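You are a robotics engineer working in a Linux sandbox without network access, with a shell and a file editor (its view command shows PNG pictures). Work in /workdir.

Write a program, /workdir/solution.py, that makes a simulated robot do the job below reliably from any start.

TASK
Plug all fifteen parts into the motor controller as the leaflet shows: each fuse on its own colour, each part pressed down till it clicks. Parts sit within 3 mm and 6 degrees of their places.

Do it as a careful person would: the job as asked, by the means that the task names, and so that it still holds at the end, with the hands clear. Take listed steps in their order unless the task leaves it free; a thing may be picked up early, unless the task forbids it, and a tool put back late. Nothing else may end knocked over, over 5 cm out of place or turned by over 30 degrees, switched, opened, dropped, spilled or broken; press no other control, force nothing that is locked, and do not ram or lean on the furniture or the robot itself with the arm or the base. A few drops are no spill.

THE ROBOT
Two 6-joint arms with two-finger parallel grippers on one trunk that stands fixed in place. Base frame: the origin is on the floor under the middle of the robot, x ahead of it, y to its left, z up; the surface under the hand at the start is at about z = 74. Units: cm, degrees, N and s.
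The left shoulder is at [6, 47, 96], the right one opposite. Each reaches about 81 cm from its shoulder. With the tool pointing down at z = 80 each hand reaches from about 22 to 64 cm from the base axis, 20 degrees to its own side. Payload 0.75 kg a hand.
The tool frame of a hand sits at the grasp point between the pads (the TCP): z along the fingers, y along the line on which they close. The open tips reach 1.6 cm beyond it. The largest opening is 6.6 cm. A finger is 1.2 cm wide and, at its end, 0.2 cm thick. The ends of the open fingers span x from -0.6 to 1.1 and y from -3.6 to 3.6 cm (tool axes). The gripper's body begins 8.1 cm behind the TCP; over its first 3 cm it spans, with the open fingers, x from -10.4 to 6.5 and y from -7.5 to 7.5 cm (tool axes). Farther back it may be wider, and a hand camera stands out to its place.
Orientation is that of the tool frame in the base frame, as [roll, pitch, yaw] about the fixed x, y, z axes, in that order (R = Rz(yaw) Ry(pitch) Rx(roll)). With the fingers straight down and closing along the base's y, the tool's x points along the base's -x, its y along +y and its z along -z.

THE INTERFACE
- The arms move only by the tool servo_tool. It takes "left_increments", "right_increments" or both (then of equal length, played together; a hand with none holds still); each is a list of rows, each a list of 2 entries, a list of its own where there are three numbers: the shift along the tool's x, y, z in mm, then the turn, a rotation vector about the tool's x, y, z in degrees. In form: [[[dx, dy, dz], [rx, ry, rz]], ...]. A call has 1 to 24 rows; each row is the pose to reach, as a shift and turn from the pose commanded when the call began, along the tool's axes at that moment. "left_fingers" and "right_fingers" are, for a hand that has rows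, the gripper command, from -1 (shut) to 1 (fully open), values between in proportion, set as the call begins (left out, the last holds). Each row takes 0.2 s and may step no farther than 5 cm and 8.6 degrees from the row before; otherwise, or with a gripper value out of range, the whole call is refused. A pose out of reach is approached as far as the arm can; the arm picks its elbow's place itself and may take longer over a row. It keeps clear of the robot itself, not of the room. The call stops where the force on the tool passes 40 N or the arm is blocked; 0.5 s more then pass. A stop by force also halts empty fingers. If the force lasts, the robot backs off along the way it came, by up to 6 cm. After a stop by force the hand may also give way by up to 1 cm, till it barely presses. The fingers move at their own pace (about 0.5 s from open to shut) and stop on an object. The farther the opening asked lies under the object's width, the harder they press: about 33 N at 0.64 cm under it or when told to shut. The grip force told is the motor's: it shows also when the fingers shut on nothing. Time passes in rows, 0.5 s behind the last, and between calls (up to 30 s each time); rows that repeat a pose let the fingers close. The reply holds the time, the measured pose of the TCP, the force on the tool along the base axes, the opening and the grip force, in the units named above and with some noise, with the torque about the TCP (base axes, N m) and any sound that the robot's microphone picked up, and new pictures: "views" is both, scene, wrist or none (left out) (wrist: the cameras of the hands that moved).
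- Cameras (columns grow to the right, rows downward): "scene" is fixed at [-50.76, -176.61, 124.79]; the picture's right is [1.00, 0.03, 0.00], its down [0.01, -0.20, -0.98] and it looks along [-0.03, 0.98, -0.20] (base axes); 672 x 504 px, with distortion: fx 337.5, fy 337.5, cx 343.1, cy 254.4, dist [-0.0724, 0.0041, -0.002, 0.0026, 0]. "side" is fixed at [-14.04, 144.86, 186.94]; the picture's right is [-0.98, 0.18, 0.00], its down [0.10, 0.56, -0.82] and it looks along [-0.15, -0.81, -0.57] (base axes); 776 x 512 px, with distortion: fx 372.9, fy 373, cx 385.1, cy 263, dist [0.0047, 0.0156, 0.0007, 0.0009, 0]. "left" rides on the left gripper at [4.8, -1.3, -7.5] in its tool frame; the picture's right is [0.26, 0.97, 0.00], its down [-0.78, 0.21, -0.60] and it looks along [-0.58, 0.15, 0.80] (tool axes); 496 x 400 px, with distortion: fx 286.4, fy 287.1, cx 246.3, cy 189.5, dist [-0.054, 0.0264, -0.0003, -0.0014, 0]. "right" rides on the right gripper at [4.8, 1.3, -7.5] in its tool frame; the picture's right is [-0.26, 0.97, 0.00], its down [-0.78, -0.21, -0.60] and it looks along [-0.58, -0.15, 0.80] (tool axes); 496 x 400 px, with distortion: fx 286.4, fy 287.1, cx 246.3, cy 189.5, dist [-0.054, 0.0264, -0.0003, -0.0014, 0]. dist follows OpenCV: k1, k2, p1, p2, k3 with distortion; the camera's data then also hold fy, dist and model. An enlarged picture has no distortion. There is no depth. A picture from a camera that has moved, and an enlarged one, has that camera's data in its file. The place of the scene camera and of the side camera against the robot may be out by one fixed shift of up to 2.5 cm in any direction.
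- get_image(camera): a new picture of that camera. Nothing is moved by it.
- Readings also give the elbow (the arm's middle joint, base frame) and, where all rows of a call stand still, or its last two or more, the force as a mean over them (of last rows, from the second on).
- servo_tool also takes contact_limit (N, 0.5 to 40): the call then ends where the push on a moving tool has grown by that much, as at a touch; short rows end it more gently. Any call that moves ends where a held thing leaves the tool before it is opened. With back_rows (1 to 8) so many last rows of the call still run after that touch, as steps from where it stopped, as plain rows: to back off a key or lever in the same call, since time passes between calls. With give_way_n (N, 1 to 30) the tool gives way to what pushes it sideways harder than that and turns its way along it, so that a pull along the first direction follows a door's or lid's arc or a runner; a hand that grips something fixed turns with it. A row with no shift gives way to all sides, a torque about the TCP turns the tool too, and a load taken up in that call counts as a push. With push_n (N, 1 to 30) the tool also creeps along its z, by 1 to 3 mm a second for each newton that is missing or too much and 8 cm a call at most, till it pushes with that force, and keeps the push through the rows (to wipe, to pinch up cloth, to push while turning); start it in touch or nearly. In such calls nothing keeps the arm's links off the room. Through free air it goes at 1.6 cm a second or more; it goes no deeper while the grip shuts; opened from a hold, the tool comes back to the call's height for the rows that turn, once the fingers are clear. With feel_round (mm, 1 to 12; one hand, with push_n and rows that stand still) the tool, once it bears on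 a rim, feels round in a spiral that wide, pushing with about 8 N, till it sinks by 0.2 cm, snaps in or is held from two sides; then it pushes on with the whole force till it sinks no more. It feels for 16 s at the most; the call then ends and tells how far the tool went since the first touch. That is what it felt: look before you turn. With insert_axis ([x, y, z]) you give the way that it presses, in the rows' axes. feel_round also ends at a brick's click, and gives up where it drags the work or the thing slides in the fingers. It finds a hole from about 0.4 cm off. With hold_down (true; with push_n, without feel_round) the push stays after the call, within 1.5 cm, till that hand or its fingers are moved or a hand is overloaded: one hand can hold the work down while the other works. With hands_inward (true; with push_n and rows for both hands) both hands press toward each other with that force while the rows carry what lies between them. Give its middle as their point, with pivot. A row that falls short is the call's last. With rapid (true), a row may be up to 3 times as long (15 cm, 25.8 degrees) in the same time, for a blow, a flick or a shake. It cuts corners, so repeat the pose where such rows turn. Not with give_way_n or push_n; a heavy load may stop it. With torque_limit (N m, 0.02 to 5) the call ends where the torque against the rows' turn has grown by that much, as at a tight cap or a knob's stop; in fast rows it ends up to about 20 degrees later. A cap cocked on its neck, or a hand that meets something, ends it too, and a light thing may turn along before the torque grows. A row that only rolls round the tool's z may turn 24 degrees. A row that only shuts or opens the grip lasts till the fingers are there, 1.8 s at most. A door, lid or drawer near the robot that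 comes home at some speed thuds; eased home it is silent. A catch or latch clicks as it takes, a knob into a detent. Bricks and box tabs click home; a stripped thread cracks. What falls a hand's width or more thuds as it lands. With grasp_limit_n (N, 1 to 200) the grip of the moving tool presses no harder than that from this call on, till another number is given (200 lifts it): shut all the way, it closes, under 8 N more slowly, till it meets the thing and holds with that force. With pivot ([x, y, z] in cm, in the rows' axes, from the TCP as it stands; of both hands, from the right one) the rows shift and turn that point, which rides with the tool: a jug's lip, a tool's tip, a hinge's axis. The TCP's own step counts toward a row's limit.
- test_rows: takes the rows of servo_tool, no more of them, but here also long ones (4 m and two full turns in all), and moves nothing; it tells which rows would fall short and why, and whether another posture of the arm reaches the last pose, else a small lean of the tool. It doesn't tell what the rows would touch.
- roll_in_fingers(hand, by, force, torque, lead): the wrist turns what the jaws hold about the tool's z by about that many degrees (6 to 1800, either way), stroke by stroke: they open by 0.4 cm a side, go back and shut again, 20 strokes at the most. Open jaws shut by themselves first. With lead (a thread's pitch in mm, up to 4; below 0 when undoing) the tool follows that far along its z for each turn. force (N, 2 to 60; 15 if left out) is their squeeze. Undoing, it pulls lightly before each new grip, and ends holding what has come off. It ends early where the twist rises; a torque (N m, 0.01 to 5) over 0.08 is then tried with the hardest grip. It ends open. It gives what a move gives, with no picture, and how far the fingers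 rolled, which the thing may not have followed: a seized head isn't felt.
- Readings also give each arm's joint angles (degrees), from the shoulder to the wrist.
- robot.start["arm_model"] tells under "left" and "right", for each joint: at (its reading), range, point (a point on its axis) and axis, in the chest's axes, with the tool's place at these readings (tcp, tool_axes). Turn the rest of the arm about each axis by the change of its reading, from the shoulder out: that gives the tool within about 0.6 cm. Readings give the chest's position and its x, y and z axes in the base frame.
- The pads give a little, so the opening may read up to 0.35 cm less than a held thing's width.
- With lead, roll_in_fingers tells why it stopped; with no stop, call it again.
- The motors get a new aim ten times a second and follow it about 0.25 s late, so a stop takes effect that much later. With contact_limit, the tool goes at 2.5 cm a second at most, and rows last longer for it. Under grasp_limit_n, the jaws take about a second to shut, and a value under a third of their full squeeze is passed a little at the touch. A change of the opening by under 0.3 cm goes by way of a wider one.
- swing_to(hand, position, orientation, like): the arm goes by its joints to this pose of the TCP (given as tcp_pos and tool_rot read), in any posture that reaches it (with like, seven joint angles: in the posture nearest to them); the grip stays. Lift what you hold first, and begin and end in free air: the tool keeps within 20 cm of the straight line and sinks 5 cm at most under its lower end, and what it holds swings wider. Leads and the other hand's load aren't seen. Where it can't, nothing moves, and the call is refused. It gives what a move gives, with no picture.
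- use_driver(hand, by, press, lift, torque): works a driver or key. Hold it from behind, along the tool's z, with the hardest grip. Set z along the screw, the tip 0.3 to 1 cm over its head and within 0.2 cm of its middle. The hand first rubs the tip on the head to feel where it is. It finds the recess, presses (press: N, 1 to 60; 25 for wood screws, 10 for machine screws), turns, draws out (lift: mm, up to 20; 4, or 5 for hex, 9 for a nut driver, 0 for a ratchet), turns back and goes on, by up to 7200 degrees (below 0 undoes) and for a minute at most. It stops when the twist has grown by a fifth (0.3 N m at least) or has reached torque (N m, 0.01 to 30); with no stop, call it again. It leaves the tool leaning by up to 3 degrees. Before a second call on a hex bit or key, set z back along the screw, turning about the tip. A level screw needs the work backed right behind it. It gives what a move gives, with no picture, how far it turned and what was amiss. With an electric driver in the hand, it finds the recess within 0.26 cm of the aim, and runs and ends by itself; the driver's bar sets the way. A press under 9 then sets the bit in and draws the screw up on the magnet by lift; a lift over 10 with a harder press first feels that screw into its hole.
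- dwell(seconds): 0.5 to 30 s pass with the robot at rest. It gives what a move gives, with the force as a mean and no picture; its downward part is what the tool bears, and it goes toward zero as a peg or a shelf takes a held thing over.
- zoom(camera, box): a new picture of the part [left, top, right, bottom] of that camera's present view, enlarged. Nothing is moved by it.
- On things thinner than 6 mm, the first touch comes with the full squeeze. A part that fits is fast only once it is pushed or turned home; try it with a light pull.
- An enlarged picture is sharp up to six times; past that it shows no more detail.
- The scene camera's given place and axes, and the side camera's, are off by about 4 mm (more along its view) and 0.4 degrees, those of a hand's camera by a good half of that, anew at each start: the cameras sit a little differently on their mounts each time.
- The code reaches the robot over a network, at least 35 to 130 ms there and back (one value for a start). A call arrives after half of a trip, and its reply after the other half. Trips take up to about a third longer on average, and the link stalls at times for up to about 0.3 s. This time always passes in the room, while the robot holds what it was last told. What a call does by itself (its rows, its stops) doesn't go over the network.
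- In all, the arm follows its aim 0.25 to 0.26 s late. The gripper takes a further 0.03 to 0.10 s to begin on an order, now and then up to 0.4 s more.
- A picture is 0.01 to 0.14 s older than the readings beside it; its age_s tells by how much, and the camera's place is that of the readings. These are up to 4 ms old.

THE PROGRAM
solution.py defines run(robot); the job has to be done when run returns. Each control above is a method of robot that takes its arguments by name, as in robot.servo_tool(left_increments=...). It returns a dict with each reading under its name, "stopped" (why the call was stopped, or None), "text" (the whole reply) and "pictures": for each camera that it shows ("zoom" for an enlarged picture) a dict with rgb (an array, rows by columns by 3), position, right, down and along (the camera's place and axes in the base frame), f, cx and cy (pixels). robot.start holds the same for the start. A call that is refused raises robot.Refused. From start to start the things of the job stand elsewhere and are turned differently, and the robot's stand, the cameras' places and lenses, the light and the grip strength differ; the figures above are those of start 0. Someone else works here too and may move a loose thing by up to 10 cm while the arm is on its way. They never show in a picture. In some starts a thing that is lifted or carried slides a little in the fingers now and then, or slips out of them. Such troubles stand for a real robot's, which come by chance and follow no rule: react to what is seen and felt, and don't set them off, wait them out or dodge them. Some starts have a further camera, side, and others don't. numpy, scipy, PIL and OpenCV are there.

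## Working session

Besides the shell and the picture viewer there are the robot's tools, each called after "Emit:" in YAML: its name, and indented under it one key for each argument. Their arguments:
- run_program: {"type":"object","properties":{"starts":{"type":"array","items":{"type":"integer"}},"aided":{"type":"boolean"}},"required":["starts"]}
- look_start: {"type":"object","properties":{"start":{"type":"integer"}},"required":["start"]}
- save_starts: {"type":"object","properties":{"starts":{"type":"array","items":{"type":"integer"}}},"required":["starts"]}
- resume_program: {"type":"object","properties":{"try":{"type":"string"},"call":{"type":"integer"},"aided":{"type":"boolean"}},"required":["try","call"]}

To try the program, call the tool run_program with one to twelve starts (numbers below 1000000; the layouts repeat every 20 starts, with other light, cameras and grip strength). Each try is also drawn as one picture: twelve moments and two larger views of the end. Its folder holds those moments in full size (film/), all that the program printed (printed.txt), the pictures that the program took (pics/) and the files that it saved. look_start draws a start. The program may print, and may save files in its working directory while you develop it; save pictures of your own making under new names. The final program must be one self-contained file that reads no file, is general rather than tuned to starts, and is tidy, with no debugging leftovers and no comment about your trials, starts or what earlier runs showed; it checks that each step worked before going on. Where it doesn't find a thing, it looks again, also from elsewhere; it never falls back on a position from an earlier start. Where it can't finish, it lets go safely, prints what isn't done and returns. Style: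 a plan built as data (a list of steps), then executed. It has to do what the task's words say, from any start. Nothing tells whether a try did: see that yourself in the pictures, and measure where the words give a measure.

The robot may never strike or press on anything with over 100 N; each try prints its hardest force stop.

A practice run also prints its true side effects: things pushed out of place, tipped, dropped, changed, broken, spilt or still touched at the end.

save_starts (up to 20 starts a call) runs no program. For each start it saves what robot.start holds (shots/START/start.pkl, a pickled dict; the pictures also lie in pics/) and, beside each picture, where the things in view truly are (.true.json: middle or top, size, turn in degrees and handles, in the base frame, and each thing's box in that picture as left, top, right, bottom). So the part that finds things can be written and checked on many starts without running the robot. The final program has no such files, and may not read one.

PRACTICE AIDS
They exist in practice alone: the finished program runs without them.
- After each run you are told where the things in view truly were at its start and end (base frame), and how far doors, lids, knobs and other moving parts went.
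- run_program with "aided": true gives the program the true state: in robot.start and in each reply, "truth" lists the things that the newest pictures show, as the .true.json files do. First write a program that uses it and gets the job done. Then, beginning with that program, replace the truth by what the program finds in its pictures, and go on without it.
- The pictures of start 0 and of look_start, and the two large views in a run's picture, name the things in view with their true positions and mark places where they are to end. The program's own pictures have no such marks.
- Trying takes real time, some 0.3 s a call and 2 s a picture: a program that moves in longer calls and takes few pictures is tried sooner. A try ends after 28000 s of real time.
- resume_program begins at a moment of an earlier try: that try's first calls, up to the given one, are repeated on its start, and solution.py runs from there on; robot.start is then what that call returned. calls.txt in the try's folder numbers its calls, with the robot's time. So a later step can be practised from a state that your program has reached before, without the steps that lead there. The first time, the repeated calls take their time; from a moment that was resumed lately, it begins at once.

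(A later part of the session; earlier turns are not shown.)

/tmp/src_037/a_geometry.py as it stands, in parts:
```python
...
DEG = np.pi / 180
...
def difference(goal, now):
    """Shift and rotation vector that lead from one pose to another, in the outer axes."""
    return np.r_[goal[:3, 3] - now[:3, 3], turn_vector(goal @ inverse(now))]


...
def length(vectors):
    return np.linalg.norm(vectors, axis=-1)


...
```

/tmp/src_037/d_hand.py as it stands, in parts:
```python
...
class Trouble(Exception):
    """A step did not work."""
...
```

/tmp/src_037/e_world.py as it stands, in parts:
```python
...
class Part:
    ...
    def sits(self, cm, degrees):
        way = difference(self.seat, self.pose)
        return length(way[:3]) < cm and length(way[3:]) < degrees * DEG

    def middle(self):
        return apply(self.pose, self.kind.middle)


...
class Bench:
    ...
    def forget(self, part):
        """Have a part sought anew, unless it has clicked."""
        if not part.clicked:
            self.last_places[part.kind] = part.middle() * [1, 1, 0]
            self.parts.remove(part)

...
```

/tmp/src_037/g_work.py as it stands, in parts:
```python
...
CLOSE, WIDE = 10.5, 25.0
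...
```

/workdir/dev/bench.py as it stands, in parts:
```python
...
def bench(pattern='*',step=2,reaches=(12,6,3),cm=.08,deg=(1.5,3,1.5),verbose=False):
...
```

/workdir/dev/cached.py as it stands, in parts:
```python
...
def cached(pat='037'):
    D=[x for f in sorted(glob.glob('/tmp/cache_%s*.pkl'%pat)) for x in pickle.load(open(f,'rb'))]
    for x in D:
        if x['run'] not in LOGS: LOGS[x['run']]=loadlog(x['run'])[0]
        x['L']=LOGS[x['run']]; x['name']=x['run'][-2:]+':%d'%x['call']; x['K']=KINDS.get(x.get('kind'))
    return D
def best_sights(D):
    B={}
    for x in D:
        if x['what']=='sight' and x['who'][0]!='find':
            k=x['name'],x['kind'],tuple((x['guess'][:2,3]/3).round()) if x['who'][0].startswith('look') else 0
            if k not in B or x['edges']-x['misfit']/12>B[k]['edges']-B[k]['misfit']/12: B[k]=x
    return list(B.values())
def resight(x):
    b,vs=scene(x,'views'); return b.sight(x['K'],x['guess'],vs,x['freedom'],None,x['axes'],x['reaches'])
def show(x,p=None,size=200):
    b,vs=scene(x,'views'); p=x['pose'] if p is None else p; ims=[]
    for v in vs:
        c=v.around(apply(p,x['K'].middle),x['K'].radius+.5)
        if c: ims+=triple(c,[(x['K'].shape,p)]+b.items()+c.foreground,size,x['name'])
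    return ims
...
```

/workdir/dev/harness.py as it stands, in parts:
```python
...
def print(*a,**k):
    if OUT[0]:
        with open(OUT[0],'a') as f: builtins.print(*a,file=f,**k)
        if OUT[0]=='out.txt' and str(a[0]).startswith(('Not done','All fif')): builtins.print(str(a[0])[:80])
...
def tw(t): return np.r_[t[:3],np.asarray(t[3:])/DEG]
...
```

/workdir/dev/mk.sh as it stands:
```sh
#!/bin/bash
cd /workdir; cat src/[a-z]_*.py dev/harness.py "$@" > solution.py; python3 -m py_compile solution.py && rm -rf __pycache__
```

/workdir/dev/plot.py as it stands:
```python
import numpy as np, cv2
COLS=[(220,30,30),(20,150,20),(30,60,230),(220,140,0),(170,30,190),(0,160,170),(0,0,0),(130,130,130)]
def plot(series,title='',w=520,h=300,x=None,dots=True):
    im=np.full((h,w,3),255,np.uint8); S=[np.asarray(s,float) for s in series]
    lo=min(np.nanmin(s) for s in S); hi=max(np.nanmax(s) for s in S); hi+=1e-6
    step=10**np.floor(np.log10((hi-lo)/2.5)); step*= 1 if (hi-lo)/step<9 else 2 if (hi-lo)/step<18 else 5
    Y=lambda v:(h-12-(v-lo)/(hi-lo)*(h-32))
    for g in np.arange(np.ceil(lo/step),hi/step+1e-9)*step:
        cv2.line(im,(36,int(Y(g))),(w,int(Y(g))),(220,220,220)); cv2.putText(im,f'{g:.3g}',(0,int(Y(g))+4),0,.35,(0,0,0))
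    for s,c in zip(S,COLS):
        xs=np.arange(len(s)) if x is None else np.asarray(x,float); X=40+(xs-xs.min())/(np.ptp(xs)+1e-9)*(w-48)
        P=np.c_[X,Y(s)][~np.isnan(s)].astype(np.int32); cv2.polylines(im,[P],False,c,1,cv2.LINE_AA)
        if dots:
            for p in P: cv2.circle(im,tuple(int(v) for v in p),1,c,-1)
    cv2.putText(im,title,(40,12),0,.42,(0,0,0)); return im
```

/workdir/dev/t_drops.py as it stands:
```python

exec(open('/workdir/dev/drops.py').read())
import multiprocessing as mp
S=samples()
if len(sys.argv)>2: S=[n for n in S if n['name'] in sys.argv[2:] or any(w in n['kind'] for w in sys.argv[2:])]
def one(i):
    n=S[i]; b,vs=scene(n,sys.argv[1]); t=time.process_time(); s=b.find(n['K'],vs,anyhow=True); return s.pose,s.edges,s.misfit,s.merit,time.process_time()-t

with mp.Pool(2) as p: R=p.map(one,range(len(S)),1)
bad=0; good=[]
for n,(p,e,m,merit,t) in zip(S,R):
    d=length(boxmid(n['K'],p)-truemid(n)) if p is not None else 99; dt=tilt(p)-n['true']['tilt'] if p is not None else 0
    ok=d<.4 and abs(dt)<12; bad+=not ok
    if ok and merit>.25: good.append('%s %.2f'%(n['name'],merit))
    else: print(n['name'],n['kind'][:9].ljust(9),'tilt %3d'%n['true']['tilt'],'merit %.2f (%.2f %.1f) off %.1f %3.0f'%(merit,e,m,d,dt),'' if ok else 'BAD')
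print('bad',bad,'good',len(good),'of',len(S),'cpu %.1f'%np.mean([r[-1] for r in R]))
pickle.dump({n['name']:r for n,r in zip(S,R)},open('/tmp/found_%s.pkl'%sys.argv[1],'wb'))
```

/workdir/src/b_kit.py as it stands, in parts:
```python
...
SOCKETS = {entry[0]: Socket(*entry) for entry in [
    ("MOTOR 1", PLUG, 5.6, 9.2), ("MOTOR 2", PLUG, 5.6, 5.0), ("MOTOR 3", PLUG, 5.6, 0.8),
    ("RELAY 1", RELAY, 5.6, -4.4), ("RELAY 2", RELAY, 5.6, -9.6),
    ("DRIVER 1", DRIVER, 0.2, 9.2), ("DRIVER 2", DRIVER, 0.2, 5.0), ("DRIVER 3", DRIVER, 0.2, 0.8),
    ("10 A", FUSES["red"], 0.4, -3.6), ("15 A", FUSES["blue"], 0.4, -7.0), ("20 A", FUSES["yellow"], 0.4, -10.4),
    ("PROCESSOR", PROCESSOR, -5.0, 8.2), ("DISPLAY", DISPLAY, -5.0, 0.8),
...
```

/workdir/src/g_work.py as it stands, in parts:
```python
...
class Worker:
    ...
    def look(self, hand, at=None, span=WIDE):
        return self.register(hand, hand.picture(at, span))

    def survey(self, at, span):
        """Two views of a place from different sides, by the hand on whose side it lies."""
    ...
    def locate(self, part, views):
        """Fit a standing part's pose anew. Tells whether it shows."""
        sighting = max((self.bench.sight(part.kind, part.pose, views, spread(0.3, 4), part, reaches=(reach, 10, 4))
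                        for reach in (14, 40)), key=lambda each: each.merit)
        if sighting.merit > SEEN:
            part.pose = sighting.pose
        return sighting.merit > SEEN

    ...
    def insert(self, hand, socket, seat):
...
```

```bash
cd /workdir && cat dev/lib.py dev/t_sights.py dev/cached.py; for s in 29 30 31 32 33 34 35 36; do echo "-- $s"; grep -E "==|released" runs/037_start$s/out.txt | awk '/==/{n=$3" "$4} /released/{print n, $0}' | grep -E "^(10|15|20|DRIVER)" ; done | head -80
```

```text
import glob,sys,pickle,time,os
for _f in sorted(glob.glob('/workdir/src/*.py')): exec(compile(open(_f).read(),_f,'exec'))
sys.path.insert(0,'/workdir/dev')
from mont import mont
from plot import plot
from scipy.optimize import least_squares
from PIL import Image
np.set_printoptions(precision=2,suppress=True,linewidth=200)
def tw(t): return np.r_[t[:3],np.asarray(t[3:])/DEG]
NOM=[(PROCESSOR,49,-24.25),(DISPLAY,63,24.5),(DRIVER,56,26.9),(DRIVER,56,21.6),(DRIVER,56,16.3),(PLUG,63,-17.3),(PLUG,63,-22.6),(PLUG,63,-27.9),(RELAY,49,25),(RELAY,49,17.5),(FUSES['red'],56,-22.6),(FUSES['blue'],56,-27.9),(FUSES['yellow'],56,-17.3),(KNOB,63,17),(KNOB,49,-17.3)]
def rundir(run): return glob.glob(f'/workdir/runs/{run}')[0] if '_start' in run else glob.glob('/workdir/runs/%s_start%s'%tuple(run.split('/')))[0]
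class LazyPic(dict):
    def __missing__(s,k): return np.array(Image.open(s['file']).convert('RGB'))
def loadlog(run):
    d=rundir(run); L,N=pickle.load(open(d+'/log.pkl','rb'))
    files=sorted(glob.glob(d+'/pics/*_zoom.png'),key=lambda f:int(os.path.basename(f).split('_')[0])); Z=[r for n,k,r in L if n=='zoom']
    for r,f in zip(Z,files[len(files)-len(Z):] if len(files)>len(Z) else files): r['pictures']['zoom']=LazyPic(r['pictures']['zoom'],file=f)
    return L,N
class Replay:
    class Refused(Exception): pass
    def __init__(s,L): s.L=L; s.start=L[0][2]; s.link=Link(s)
    def seek(s,i):
        s.i=i; s.link.readings=dict([r for n,k,r in s.L[:i+1] if 'left_tcp_pos' in r][-1])
    def zoom(s,**k): return s.L[s.i][2]
    def zooms(s,side=None): return [i for i,(n,k,r) in enumerate(s.L) if n=='zoom' and side in (None,k['camera'])]
def overlay(view,items,movers=None,scale=1,rot=True,spacing=3,text=None,gamma=0.8):
    d=Drawing(view,items); im=cv2.resize((255*(np.clip(view.smooth,0,255)/255)**gamma).astype(np.uint8),None,fx=scale,fy=scale,interpolation=cv2.INTER_CUBIC)
    for i in (range(len(items)) if movers is None else movers):
        for u in view.project(d.edge_points(i,spacing)[0]):
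            u=np.round((u+.5)*scale-.5).astype(int); im[u[1]:u[1]+1+(scale>2),u[0]:u[0]+1+(scale>2)]=(0,255,255) if i else (255,255,0)
    im=np.ascontiguousarray(im[::-1,::-1]) if rot else im
    if text: cv2.putText(im,text,(4,16),0,.55,(0,0,0),3); cv2.putText(im,text,(4,16),0,.55,(255,255,0),1)
    return im
def nominal(run='012/5'):
    R=Replay(loadlog(run)[0]); hands=[Hand(R.link,s) for s in ('left','right')]; b=Bench(hands)
    for h in hands: h.calibration=Calibration(h.chain,shift(55,-.5,76.42))
    b.parts=[Part(k,shift(x-55,y+.5,PAD_Z-k.in_foam)) for k,x,y in NOM]
    return b
class Player:
    """gives back the logged replies in order"""
    class Refused(Exception): pass
    class End(BaseException): pass
    def __init__(s,L,upto=None): s.L=L; s.start=L[0][2]; s.i=0; s.upto=upto or len(L)-1
    def __getattr__(s,name):
        def call(**k):
            s.i+=1
            if s.i>s.upto: raise Player.End('end')
            n,k0,r=s.L[s.i]
            if n!=name or k.get('camera')!=k0.get('camera') or ('left_increments' in k)!=('left_increments' in k0): raise Player.End(f'diverged at {s.i}: {name} vs {n}')
            return r
        return call
def replay(run,exp,upto=None,hooks={},out='/tmp/replay.txt',src=None):
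    """run exp (file) against a logged run. src: the solution.py of that time (default: present src)"""
    import builtins
    G={'__name__':'builtins'}
    if src: exec(compile(open(src).read(),src,'exec'),G)
    else:
        for f in sorted(glob.glob('/workdir/src/*.py'))+['/workdir/dev/harness.py']+([exp] if exp else []): exec(compile(open(f).read(),f,'exec'),G)
    G['OUT'][0]=out; open(out,'w'); G['HOOK'].update({k:(lambda *a,_f=f,**kw:_f(G,*a,**kw)) for k,f in hooks.items()})
    try: G['experiment'](G['Spy'](Player(loadlog(run)[0],upto)))
    except Player.End as e: builtins.print(run,e)
    except Exception as e: builtins.print(run,repr(e)[:200])
    return G
FIT=[]; _align=align
def align(*a,**k): FIT[:]=[_align(*a,**k)]; return FIT[-1]
def views_of(run,verbose=True,upto=None,parts=False):
    """register all views of a run anew, with the exact landmarks only"""
    L,_=loadlog(run); R=Replay(L); hands=[Hand(R.link,s) for s in ('left','right')]; b=Bench(hands); out=[]; ok=set()
    if parts: b.parts=nominal().parts
    for i in R.zooms():
        if upto and i>upto: break
        R.seek(i); h=hands[L[i][1]['camera']=='right']; v=h.picture()
        if h.side not in ok:
            find_mount(h,v)
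            if first_calibration(h,v): ok.add(h.side)
            else: continue
        t=h.tool(); r=b.register(h,v); f=FIT[-1]
        if verbose: print(run,i,h.side[0],'%.2f'%f.score,f.points,tw(difference(h.tool(),t)))
        out.append((i,h.side,v,f.score))
    return out,b
def obj(cls,d): o=cls.__new__(cls); o.__dict__.update(d); return o
def loadviews(f='/workdir/dev/views.pkl',keep=lambda r,i,s,sc:True):
    out=[]
    for r,i,s,d,sc in pickle.load(open(f,'rb')):
        if keep(r,i,s,sc): v=obj(View,d); v.smooth=v.smooth.astype(np.float32); v.foreground=[(obj(Shape,a),f) for a,f in v.foreground]; out.append((r,i,s,v,sc))
    return out
exec(open('/workdir/dev/ba.py').read())
def triple(view,items,size=230,text=None):
    d=Drawing(view,items); sc=max(1,round(size/view.width)); R=lambda a:cv2.resize(np.ascontiguousarray(a[::-1,::-1]).astype(np.uint8),(size,size),interpolation=cv2.INTER_NEAREST)
    return [cv2.resize(overlay(view,items,[0],sc,text=text),(size,size)),R(np.nan_to_num(d.colours[d.face])),R(np.repeat(np.nan_to_num(d.misfit())[...,None]*21,3,2))]
exec(open('/workdir/dev/cached.py').read())
D=cached(); B=best_sights(D); B=[x for i,x in enumerate(B) if x['who'][0]!='inspect' or i%3==0 or x['edges']<.52]
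def one(i): s=resight(B[i]); return s.pose,s.edges,s.misfit
with mp.Pool(2) as p: R=p.map(one,range(len(B)))
G=defaultdict(list)
for x,(p,e,m) in zip(B,R):
    k=x['who'][0]; G[k,x['kind']].append((e if k=='inspect' else e-m/12,x['name'],length(difference(p,x['pose'])[:3])))
for k in sorted({k for k,_ in G}):
    print(k,' | '.join('%s %.2f/%.2f@%s'%(kind[:4],np.median([a[0] for a in g]),*min(g)[:2]) for (kk,kind),g in sorted(G.items()) if kk==k),'moved',np.percentile([a[2]*10 for (kk,_),g in G.items() if kk==k for a in g],[50,95,99]))
exec(open('/workdir/dev/drops.py').read())
import multiprocessing as mp
from collections import defaultdict
LOGS={}
def cached(pat='037'):
    D=[x for f in sorted(glob.glob('/tmp/cache_%s*.pkl'%pat)) for x in pickle.load(open(f,'rb'))]
    for x in D:
        if x['run'] not in LOGS: LOGS[x['run']]=loadlog(x['run'])[0]
        x['L']=LOGS[x['run']]; x['name']=x['run'][-2:]+':%d'%x['call']; x['K']=KINDS.get(x.get('kind'))
    return D
def best_sights(D):
    B={}
    for x in D:
        if x['what']=='sight' and x['who'][0]!='find':
            k=x['name'],x['kind'],tuple((x['guess'][:2,3]/3).round()) if x['who'][0].startswith('look') else 0
            if k not in B or x['edges']-x['misfit']/12>B[k]['edges']-B[k]['misfit']/12: B[k]=x
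    return list(B.values())
def resight(x):
    b,vs=scene(x,'views'); return b.sight(x['K'],x['guess'],vs,x['freedom'],None,x['axes'],x['reaches'])
def show(x,p=None,size=200):
    b,vs=scene(x,'views'); p=x['pose'] if p is None else p; ims=[]
    for v in vs:
        c=v.around(apply(p,x['K'].middle),x['K'].radius+.5)
        if c: ims+=triple(c,[(x['K'].shape,p)]+b.items()+c.foreground,size,x['name'])
    return ims
def rereg(x):
    b,(v,)=scene(x,'views'); v.camera=x['tool']@x['mount']; own=x['side']=='right'; fore=list(x['views'][0]['fore']); fore[own]=(fore[own][0],x['tool'])
    items=b.items()+[i for o,t in fore for i in ((fingertips(o),t),(knuckles(o),t))]
    f=align([(v,items)],[0] if x['board'] else [1],x['tool'],x['freedom'],(x['reach'],12,4)); v.camera=inverse(f.motion)@v.camera
    return f,v,items
-- 29
DRIVER 1 389  released [ 0.6 -0.   0.8 -0.3 -4.  -0.3]
DRIVER 2 428  released [ 0.4 -0.   1.  -0.3 -2.3 -0.6]
DRIVER 3 465  released [ 0.5 -0.1  0.8 -0.3 -4.3 -0.9]
10 A 515  released [-0.7  0.2  0.5  1.5  0.1 -0.3]
15 A 571  released [-0.8  0.2  0.6  0.8  0.3 -0. ]
20 A 609  released [-0.4 -0.1  0.3  0.2 -1.1  0.5]
-- 30
DRIVER 1 508  released [ 0.5  0.1  0.9  0.3 -3.5 -0.5]
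DRIVER 2 546  released [ 0.4 -0.1  1.2  0.2 -2.7 -0.7]
DRIVER 3 586  released [ 0.4  0.1  0.8 -0.2 -3.5 -0.2]
10 A 627  released [-0.6  0.3  0.4  1.7 -0.2  0.2]
15 A 670  released [-0.7  0.4  0.8  2.6 -0.6 -0. ]
20 A 713  released [-0.4  0.1  0.4 -1.1 -1.4  0.9]
-- 31
DRIVER 1 380  released [ 0.5 -0.   0.9  0.  -3.1 -0.8]
DRIVER 2 416  released [ 0.5 -0.2  1.  -0.1 -3.6 -1.1]
DRIVER 3 476  released [ 0.3  0.   0.8 -0.1 -3.1 -0.1]
10 A 516  released [-0.7  0.3  0.5  0.9  0.6 -0.6]
15 A 561  released [-0.8  0.2  0.6  0.2  0.5 -0.3]
20 A 602  released [-0.6  0.1  0.3  0.6 -0.5  1.3]
-- 32
DRIVER 1 434  released [ 0.5  0.1  0.9 -0.1 -3.  -0.6]
DRIVER 2 472  released [ 0.6  0.   0.9 -0.3 -4.3 -0.9]
DRIVER 3 510  released [ 0.4 -0.   0.7 -0.4 -3.3 -0.9]
10 A 547  released [-0.8  0.2  0.6  1.1  0.6 -0.4]
15 A 589  released [-0.7  0.2  0.6  1.4 -0.  -0.3]
20 A 630  released [-0.6 -0.1  0.4 -1.5  0.3  0.4]
-- 33
DRIVER 1 413  released [ 0.5  0.1  0.8 -0.3 -4.1 -0.1]
DRIVER 2 453  released [ 0.5  0.1  0.8 -0.4 -4.3 -0.8]
DRIVER 3 494  released [ 0.4  0.1  0.7 -0.2 -3.1 -0.5]
10 A 535  released [-0.7  0.1  0.6 -0.5  0.6  0. ]
15 A 576  released [-0.6  0.2  0.5  2.1 -0.1 -0.1]
20 A 617  released [-1.2 -0.3  0.9 -4.8  1.8 -2.2]
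20 A 639  released [-1.1 -0.6  0.7 -4.5  1.3 -2.6]
20 A 659  released [-0.9 -0.6  0.7 -4.   0.9 -3.8]
20 A 679  released [-1.  -0.6  0.8 -5.7  2.8 -3. ]
20 A 703  released [-1.1 -0.5  0.8 -6.1  2.1 -3.3]
20 A 723  released [-0.7 -0.6  0.6 -3.9  0.8 -3.8]
20 A 743  released [-1.1 -0.6  0.6 -4.1  2.8 -3.9]
-- 34
DRIVER 1 405  released [ 0.6  0.1  0.8 -0.2 -4.5 -0.6]
DRIVER 2 451  released [ 0.6 -0.   0.8 -0.5 -4.5 -1.3]
DRIVER 2 471  released [ 0.4  0.   0.9 -0.3 -2.5 -0.9]
DRIVER 3 507  released [ 0.4 -0.1  0.9 -0.4 -3.3 -0.9]
10 A 544  released [-0.5  0.3  0.5  2.   0.6  0.2]
15 A 582  released [-0.5  0.3  0.6  2.6 -0.1  0.4]
20 A 620  released [-1.  -0.2  0.5 -2.8  1.3 -2.5]
-- 35
DRIVER 1 403  released [ 0.5  0.1  0.9 -0.  -3.8 -0.7]
DRIVER 2 441  released [ 0.3  0.1  0.9 -0.1 -2.9 -0.1]
DRIVER 3 482  released [ 0.4 -0.   0.8 -0.3 -3.  -0.6]
10 A 520  released [-0.6  0.3  0.6  1.9  0.8 -0.2]
15 A 562  released [-0.6  0.2  0.7  1.5  0.6 -0. ]
20 A 611  released [-1.2 -0.2  1.  -3.3  2.8 -2.7]
20 A 631  released [-0.4  0.2  0.5 -0.  -1.   0.9]
-- 36
DRIVER 1 407  released [ 0.5  0.1  0.8 -0.1 -3.4 -0.7]
DRIVER 2 448  released [ 0.5  0.   0.8 -0.2 -3.9 -0.8]
DRIVER 3 483  released [ 0.3  0.   0.7 -0.3 -2.8 -0.6]
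10 A 524  released [-0.8  0.3  0.5  1.   0.8 -0.9]
15 A 562  released [-0.7  0.2  0.5  1.2  0.2 -0. ]
20 A 604  released [-1.3 -0.5  0.6 -4.4  2.4 -3.4]
20 A 624  released [-0.5  0.1  0.4  0.8 -1.1  0.7]
```

```bash
cd /workdir && cat > /tmp/y.py <<'E'
exec(open('/workdir/dev/cached.py').read())
D=cached(); B=best_sights(D)
ims=[]
for x in B:
    if x['kind']=='yellow fuse' and x['who'][0] not in('inspect','grip') and x['name'] in ('33:617','33:679','36:604','36:624','29:609'):
        s=resight(x); print(x['name'],x['who'],tw(difference(x['pose'],SOCKETS['20 A'].seat)),x['edges'],x['misfit'],'now',tw(difference(s.pose,SOCKETS['20 A'].seat)),s.edges,s.misfit)
        ims+=show(x,s.pose,260)
rows=[np.hstack(ims[i:i+6]) for i in range(0,len(ims),6)]
Image.fromarray(np.vstack(rows)).save('/tmp/m.png')
E
OMP_NUM_THREADS=1 python3 /tmp/y.py
```

```text
29:609 ['locate', 'release'] [-0.04 -0.01  0.03  0.2  -1.07  0.52] 0.6906196937982426 3.139877 now [-0.06  0.02  0.04  1.3  -0.18  0.23] 0.6718531619921803 2.5586908
33:617 ['locate', 'release'] [-0.12 -0.03  0.09 -4.82  1.76 -2.19] 0.6693705129370545 2.586061 now [-0.06  0.03  0.05  0.07 -0.09  0.5 ] 0.6387781390645446 1.6764449
33:679 ['locate', 'release'] [-0.1  -0.06  0.08 -5.68  2.77 -3.01] 0.6784473055646488 2.3152606 now [-0.09 -0.03  0.08 -4.82  1.68 -2.08] 0.6312654131382686 1.7621148
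36:604 ['locate', 'release'] [-0.13 -0.05  0.06 -4.38  2.43 -3.43] 0.6436143075596695 3.0017173 now [-0.06  0.03  0.04  0.4  -0.33  0.46] 0.6378610260749603 2.4184515
36:624 ['locate', 'release'] [-0.05  0.01  0.04  0.78 -1.12  0.69] 0.625239061719597 3.290183 now [-0.05  0.03  0.05  1.73 -1.14  0.34] 0.6460811227458539 2.4376607
```

View /tmp/m.png

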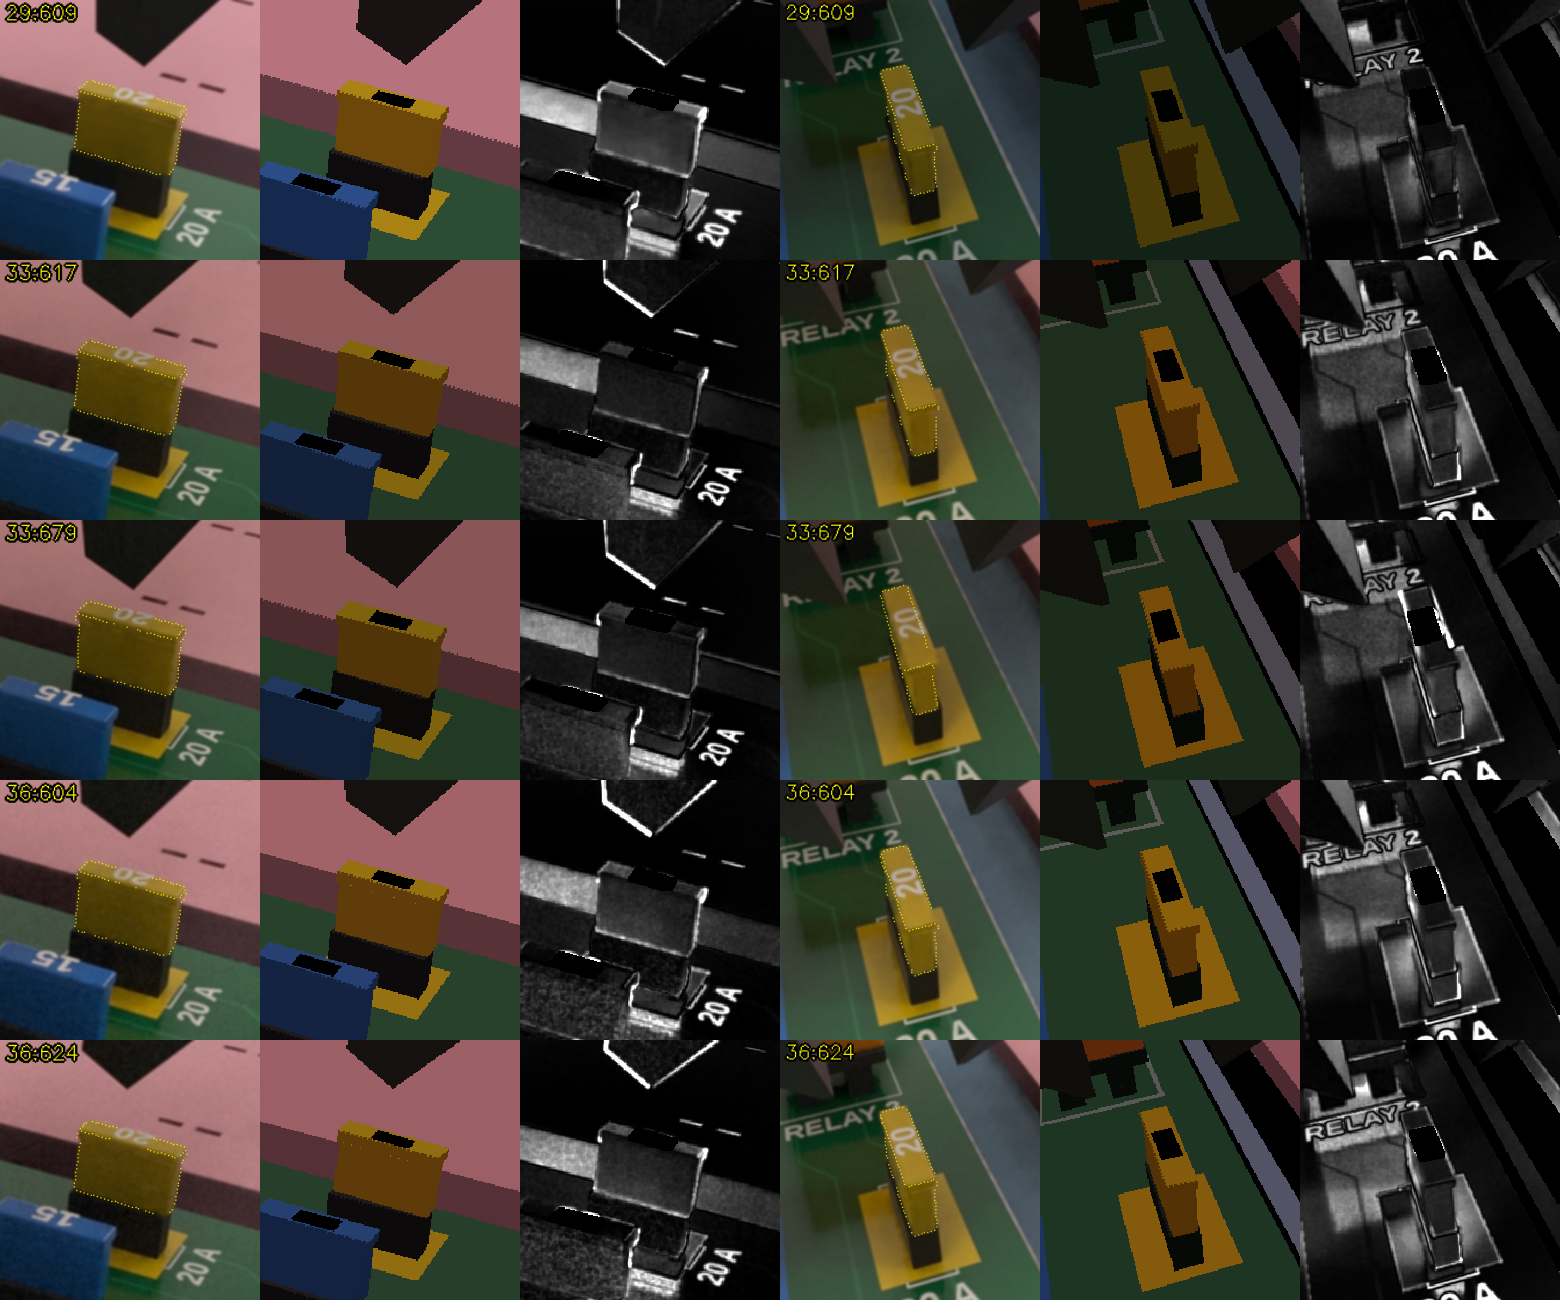

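```bash
cd /workdir && cat > /tmp/ed1.py <<'E'
import sys; sys.path.insert(0,'/workdir/dev'); from ed import Ed
with Ed('b') as e:
    e.rep('"yellow": ((128, 86, 13), (201, 161, 23))','"yellow": ((130, 97, 14), (201, 161, 23))')
with Ed('g') as e:
    e.rep('''        """Let go of the part and see how it stands."""''','''        """Let go of the part and see how it stands. If it seems to lean in its socket, see it from more sides."""''')
    e.rep('''        if not self.locate(part, [self.look(each, part.middle(), CLOSE) for each in self.hands]):
            self.bench.forget(part)
            raise Trouble(f"the {part.kind.name} did not stay as it was put")
''','''        views = [self.look(each, part.middle(), CLOSE) for each in self.hands]
        if not self.locate(part, views):
            self.bench.forget(part)
            raise Trouble(f"the {part.kind.name} did not stay as it was put")
        if part.clicked and not part.sits(LEANS[0]):
            self.locate(part, views + self.survey(part.middle(), CLOSE))
''')
    e.rep('''        for degrees in (4.6, 4.6, 4.6, 4.6, 5, 5.5, 5.5):''','''        for lean in LEANS:''')
    e.rep('part.sits(0.25, degrees)','part.sits(lean)')
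    e.rep('GRIPPED = spread','LEANS = 4.6, 4.6, 4.6, 4.6, 5, 5.5, 5.5\nGRIPPED = spread')
with Ed('e') as e:
    e.rep('''    def sits(self, cm, degrees):
        way = difference(self.seat, self.pose)
        return length(way[:3]) < cm and length(way[3:]) < degrees * DEG''','''    def sits(self, degrees):
        way = difference(self.seat, self.pose)
        return length(way[:3]) < SEATED_WITHIN and length(way[3:]) < degrees * DEG''')
    e.rep('SEARCH_AREA = -7','SEATED_WITHIN = 0.25\nSEARCH_AREA = -7')
with Ed('g') as e:
    e.rep('part.seat)[:3]) > 0.25:','part.seat)[:3]) > SEATED_WITHIN:')
E
python3 /tmp/ed1.py && cat > /tmp/y2.py <<'E'
exec(open('/workdir/dev/cached.py').read())
D=cached(); B=best_sights(D)
for x in B:
    if x['kind'] in('yellow fuse',) and x['who'][:2]==['locate','release']:
        seat=min(SOCKETS.values(),key=lambda s:length(s.seat[:3,3]-x['pose'][:3,3])).seat
        s=resight(x); print(x['name'],tw(difference(x['pose'],seat)),'now',tw(difference(s.pose,seat)),'%.2f %.2f'%(s.edges,s.misfit))
E
OMP_NUM_THREADS=1 python3 /tmp/y2.py; time OMP_NUM_THREADS=1 python3 dev/t_start.py
```

```text
29:609 [-0.04 -0.01  0.03  0.2  -1.07  0.52] now [-0.06  0.01  0.04  1.22 -0.16  0.18] 0.70 2.42
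30:713 [-0.04  0.01  0.04 -1.15 -1.39  0.91] now [-0.06  0.07  0.04  0.93 -0.12 -0.81] 0.60 3.41
31:602 [-0.06  0.01  0.03  0.62 -0.54  1.32] now [-0.08  0.04  0.04  2.22  0.34 -0.01] 0.66 2.84
32:630 [-0.06 -0.01  0.04 -1.55  0.32  0.38] now [-0.06  0.01  0.05 -0.62  0.6   0.28] 0.76 2.44
32:849 [-0.03 -0.02  0.04 -1.53 -1.92  0.86] now [-0.06  0.01  0.05 -0.17 -0.59  0.  ] 0.74 2.77
33:617 [-0.12 -0.03  0.09 -4.82  1.76 -2.19] now [-0.07  0.03  0.05  0.06  0.13  0.17] 0.68 1.35
33:639 [-0.11 -0.06  0.07 -4.48  1.32 -2.62] now [-0.05  0.01  0.05  0.18 -0.73  0.43] 0.69 1.19
33:659 [-0.09 -0.06  0.07 -4.03  0.9  -3.8 ] now [-0.04  0.03  0.07  0.02 -1.74  0.15] 0.71 1.28
33:679 [-0.1  -0.06  0.08 -5.68  2.77 -3.01] now [-0.09 -0.04  0.08 -4.86  1.81 -2.16] 0.68 1.44
33:703 [-0.11 -0.05  0.08 -6.07  2.15 -3.27] now [-0.05  0.01  0.05 -1.36  0.08  0.59] 0.69 1.52
33:723 [-0.07 -0.06  0.06 -3.94  0.78 -3.83] now [-0.06 -0.02  0.08 -3.43 -0.09 -2.14] 0.72 1.21
33:743 [-0.11 -0.06  0.06 -4.15  2.83 -3.9 ] now [-0.04  0.02  0.05  0.29  0.15  0.09] 0.68 1.28
34:620 [-0.1  -0.02  0.05 -2.83  1.34 -2.5 ] now [-0.09  0.02  0.06 -1.59  1.39 -1.55] 0.65 2.15
35:611 [-0.12 -0.02  0.1  -3.25  2.75 -2.72] now [-0.08  0.1   0.08  3.45  1.49 -0.64] 0.68 1.87
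35:631 [-0.04  0.02  0.05 -0.01 -0.95  0.95] now [-0.06  0.06  0.05  1.55 -0.06 -0.19] 0.65 2.51
36:604 [-0.13 -0.05  0.06 -4.38  2.43 -3.43] now [-0.06  0.03  0.04  0.4  -0.13  0.15] 0.69 2.05
36:624 [-0.05  0.01  0.04  0.78 -1.12  0.69] now [-0.05  0.03  0.05  1.59 -1.11  0.44] 0.70 2.19
blue fuse      16 true median 0.55 low ['0.44 032/24', '0.45 026/18', '0.50 026/20'] false []
display        16 true median 0.66 low ['0.63 035/26', '0.63 032/21', '0.64 026/19'] false ['-0.56 024/15', '-0.55 026/18']
driver         48 true median 0.46 low ['0.38 026/19', '0.40 032/24', '0.40 026/20'] false ['-0.27 024/13', '-0.27 024/13']
knob           32 true median 0.74 low ['0.63 032/21', '0.67 026/18', '0.67 024/14'] false ['-0.65 026/20', '-0.64 024/15']
processor      16 true median 0.62 low ['0.58 032/21', '0.58 026/17', '0.59 035/28'] false []
red fuse       16 true median 0.79 low ['0.70 026/17', '0.77 032/24', '0.77 032/21'] false []
relay          32 true median 0.77 low ['0.64 024/15', '0.65 032/24', '0.67 026/18'] false ['-0.80 035/25', '-0.80 035/25']
terminal plug  48 true median 0.89 low ['0.85 032/24', '0.86 024/13', '0.86 032/24'] false []
yellow fuse    16 true median 0.68 low ['0.59 032/24', '0.63 032/22', '0.63 024/15'] false []
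real	0m53.650s
user	1m41.506s
sys	0m2.021s
```

```bash
cd /workdir && time OMP_NUM_THREADS=1 timeout 560 python3 dev/t_drops.py close | tail -25; dev/mk.sh
```

```text
25.3 driver    tilt 112 merit 0.44 (0.59 1.9) off 6.1 -112 BAD
27.7 terminal  tilt  90 merit 0.19 (0.27 0.9) off 0.1  22 BAD
27.13 relay     tilt  14 merit 0.56 (0.70 1.6) off 3.2  78 BAD
28.0 terminal  tilt  90 merit 0.60 (0.73 1.5) off 0.8  -3 BAD
bad 4 good 54 of 58 cpu 6.9
real	3m23.773s
user	6m39.874s
sys	0m1.046s
```

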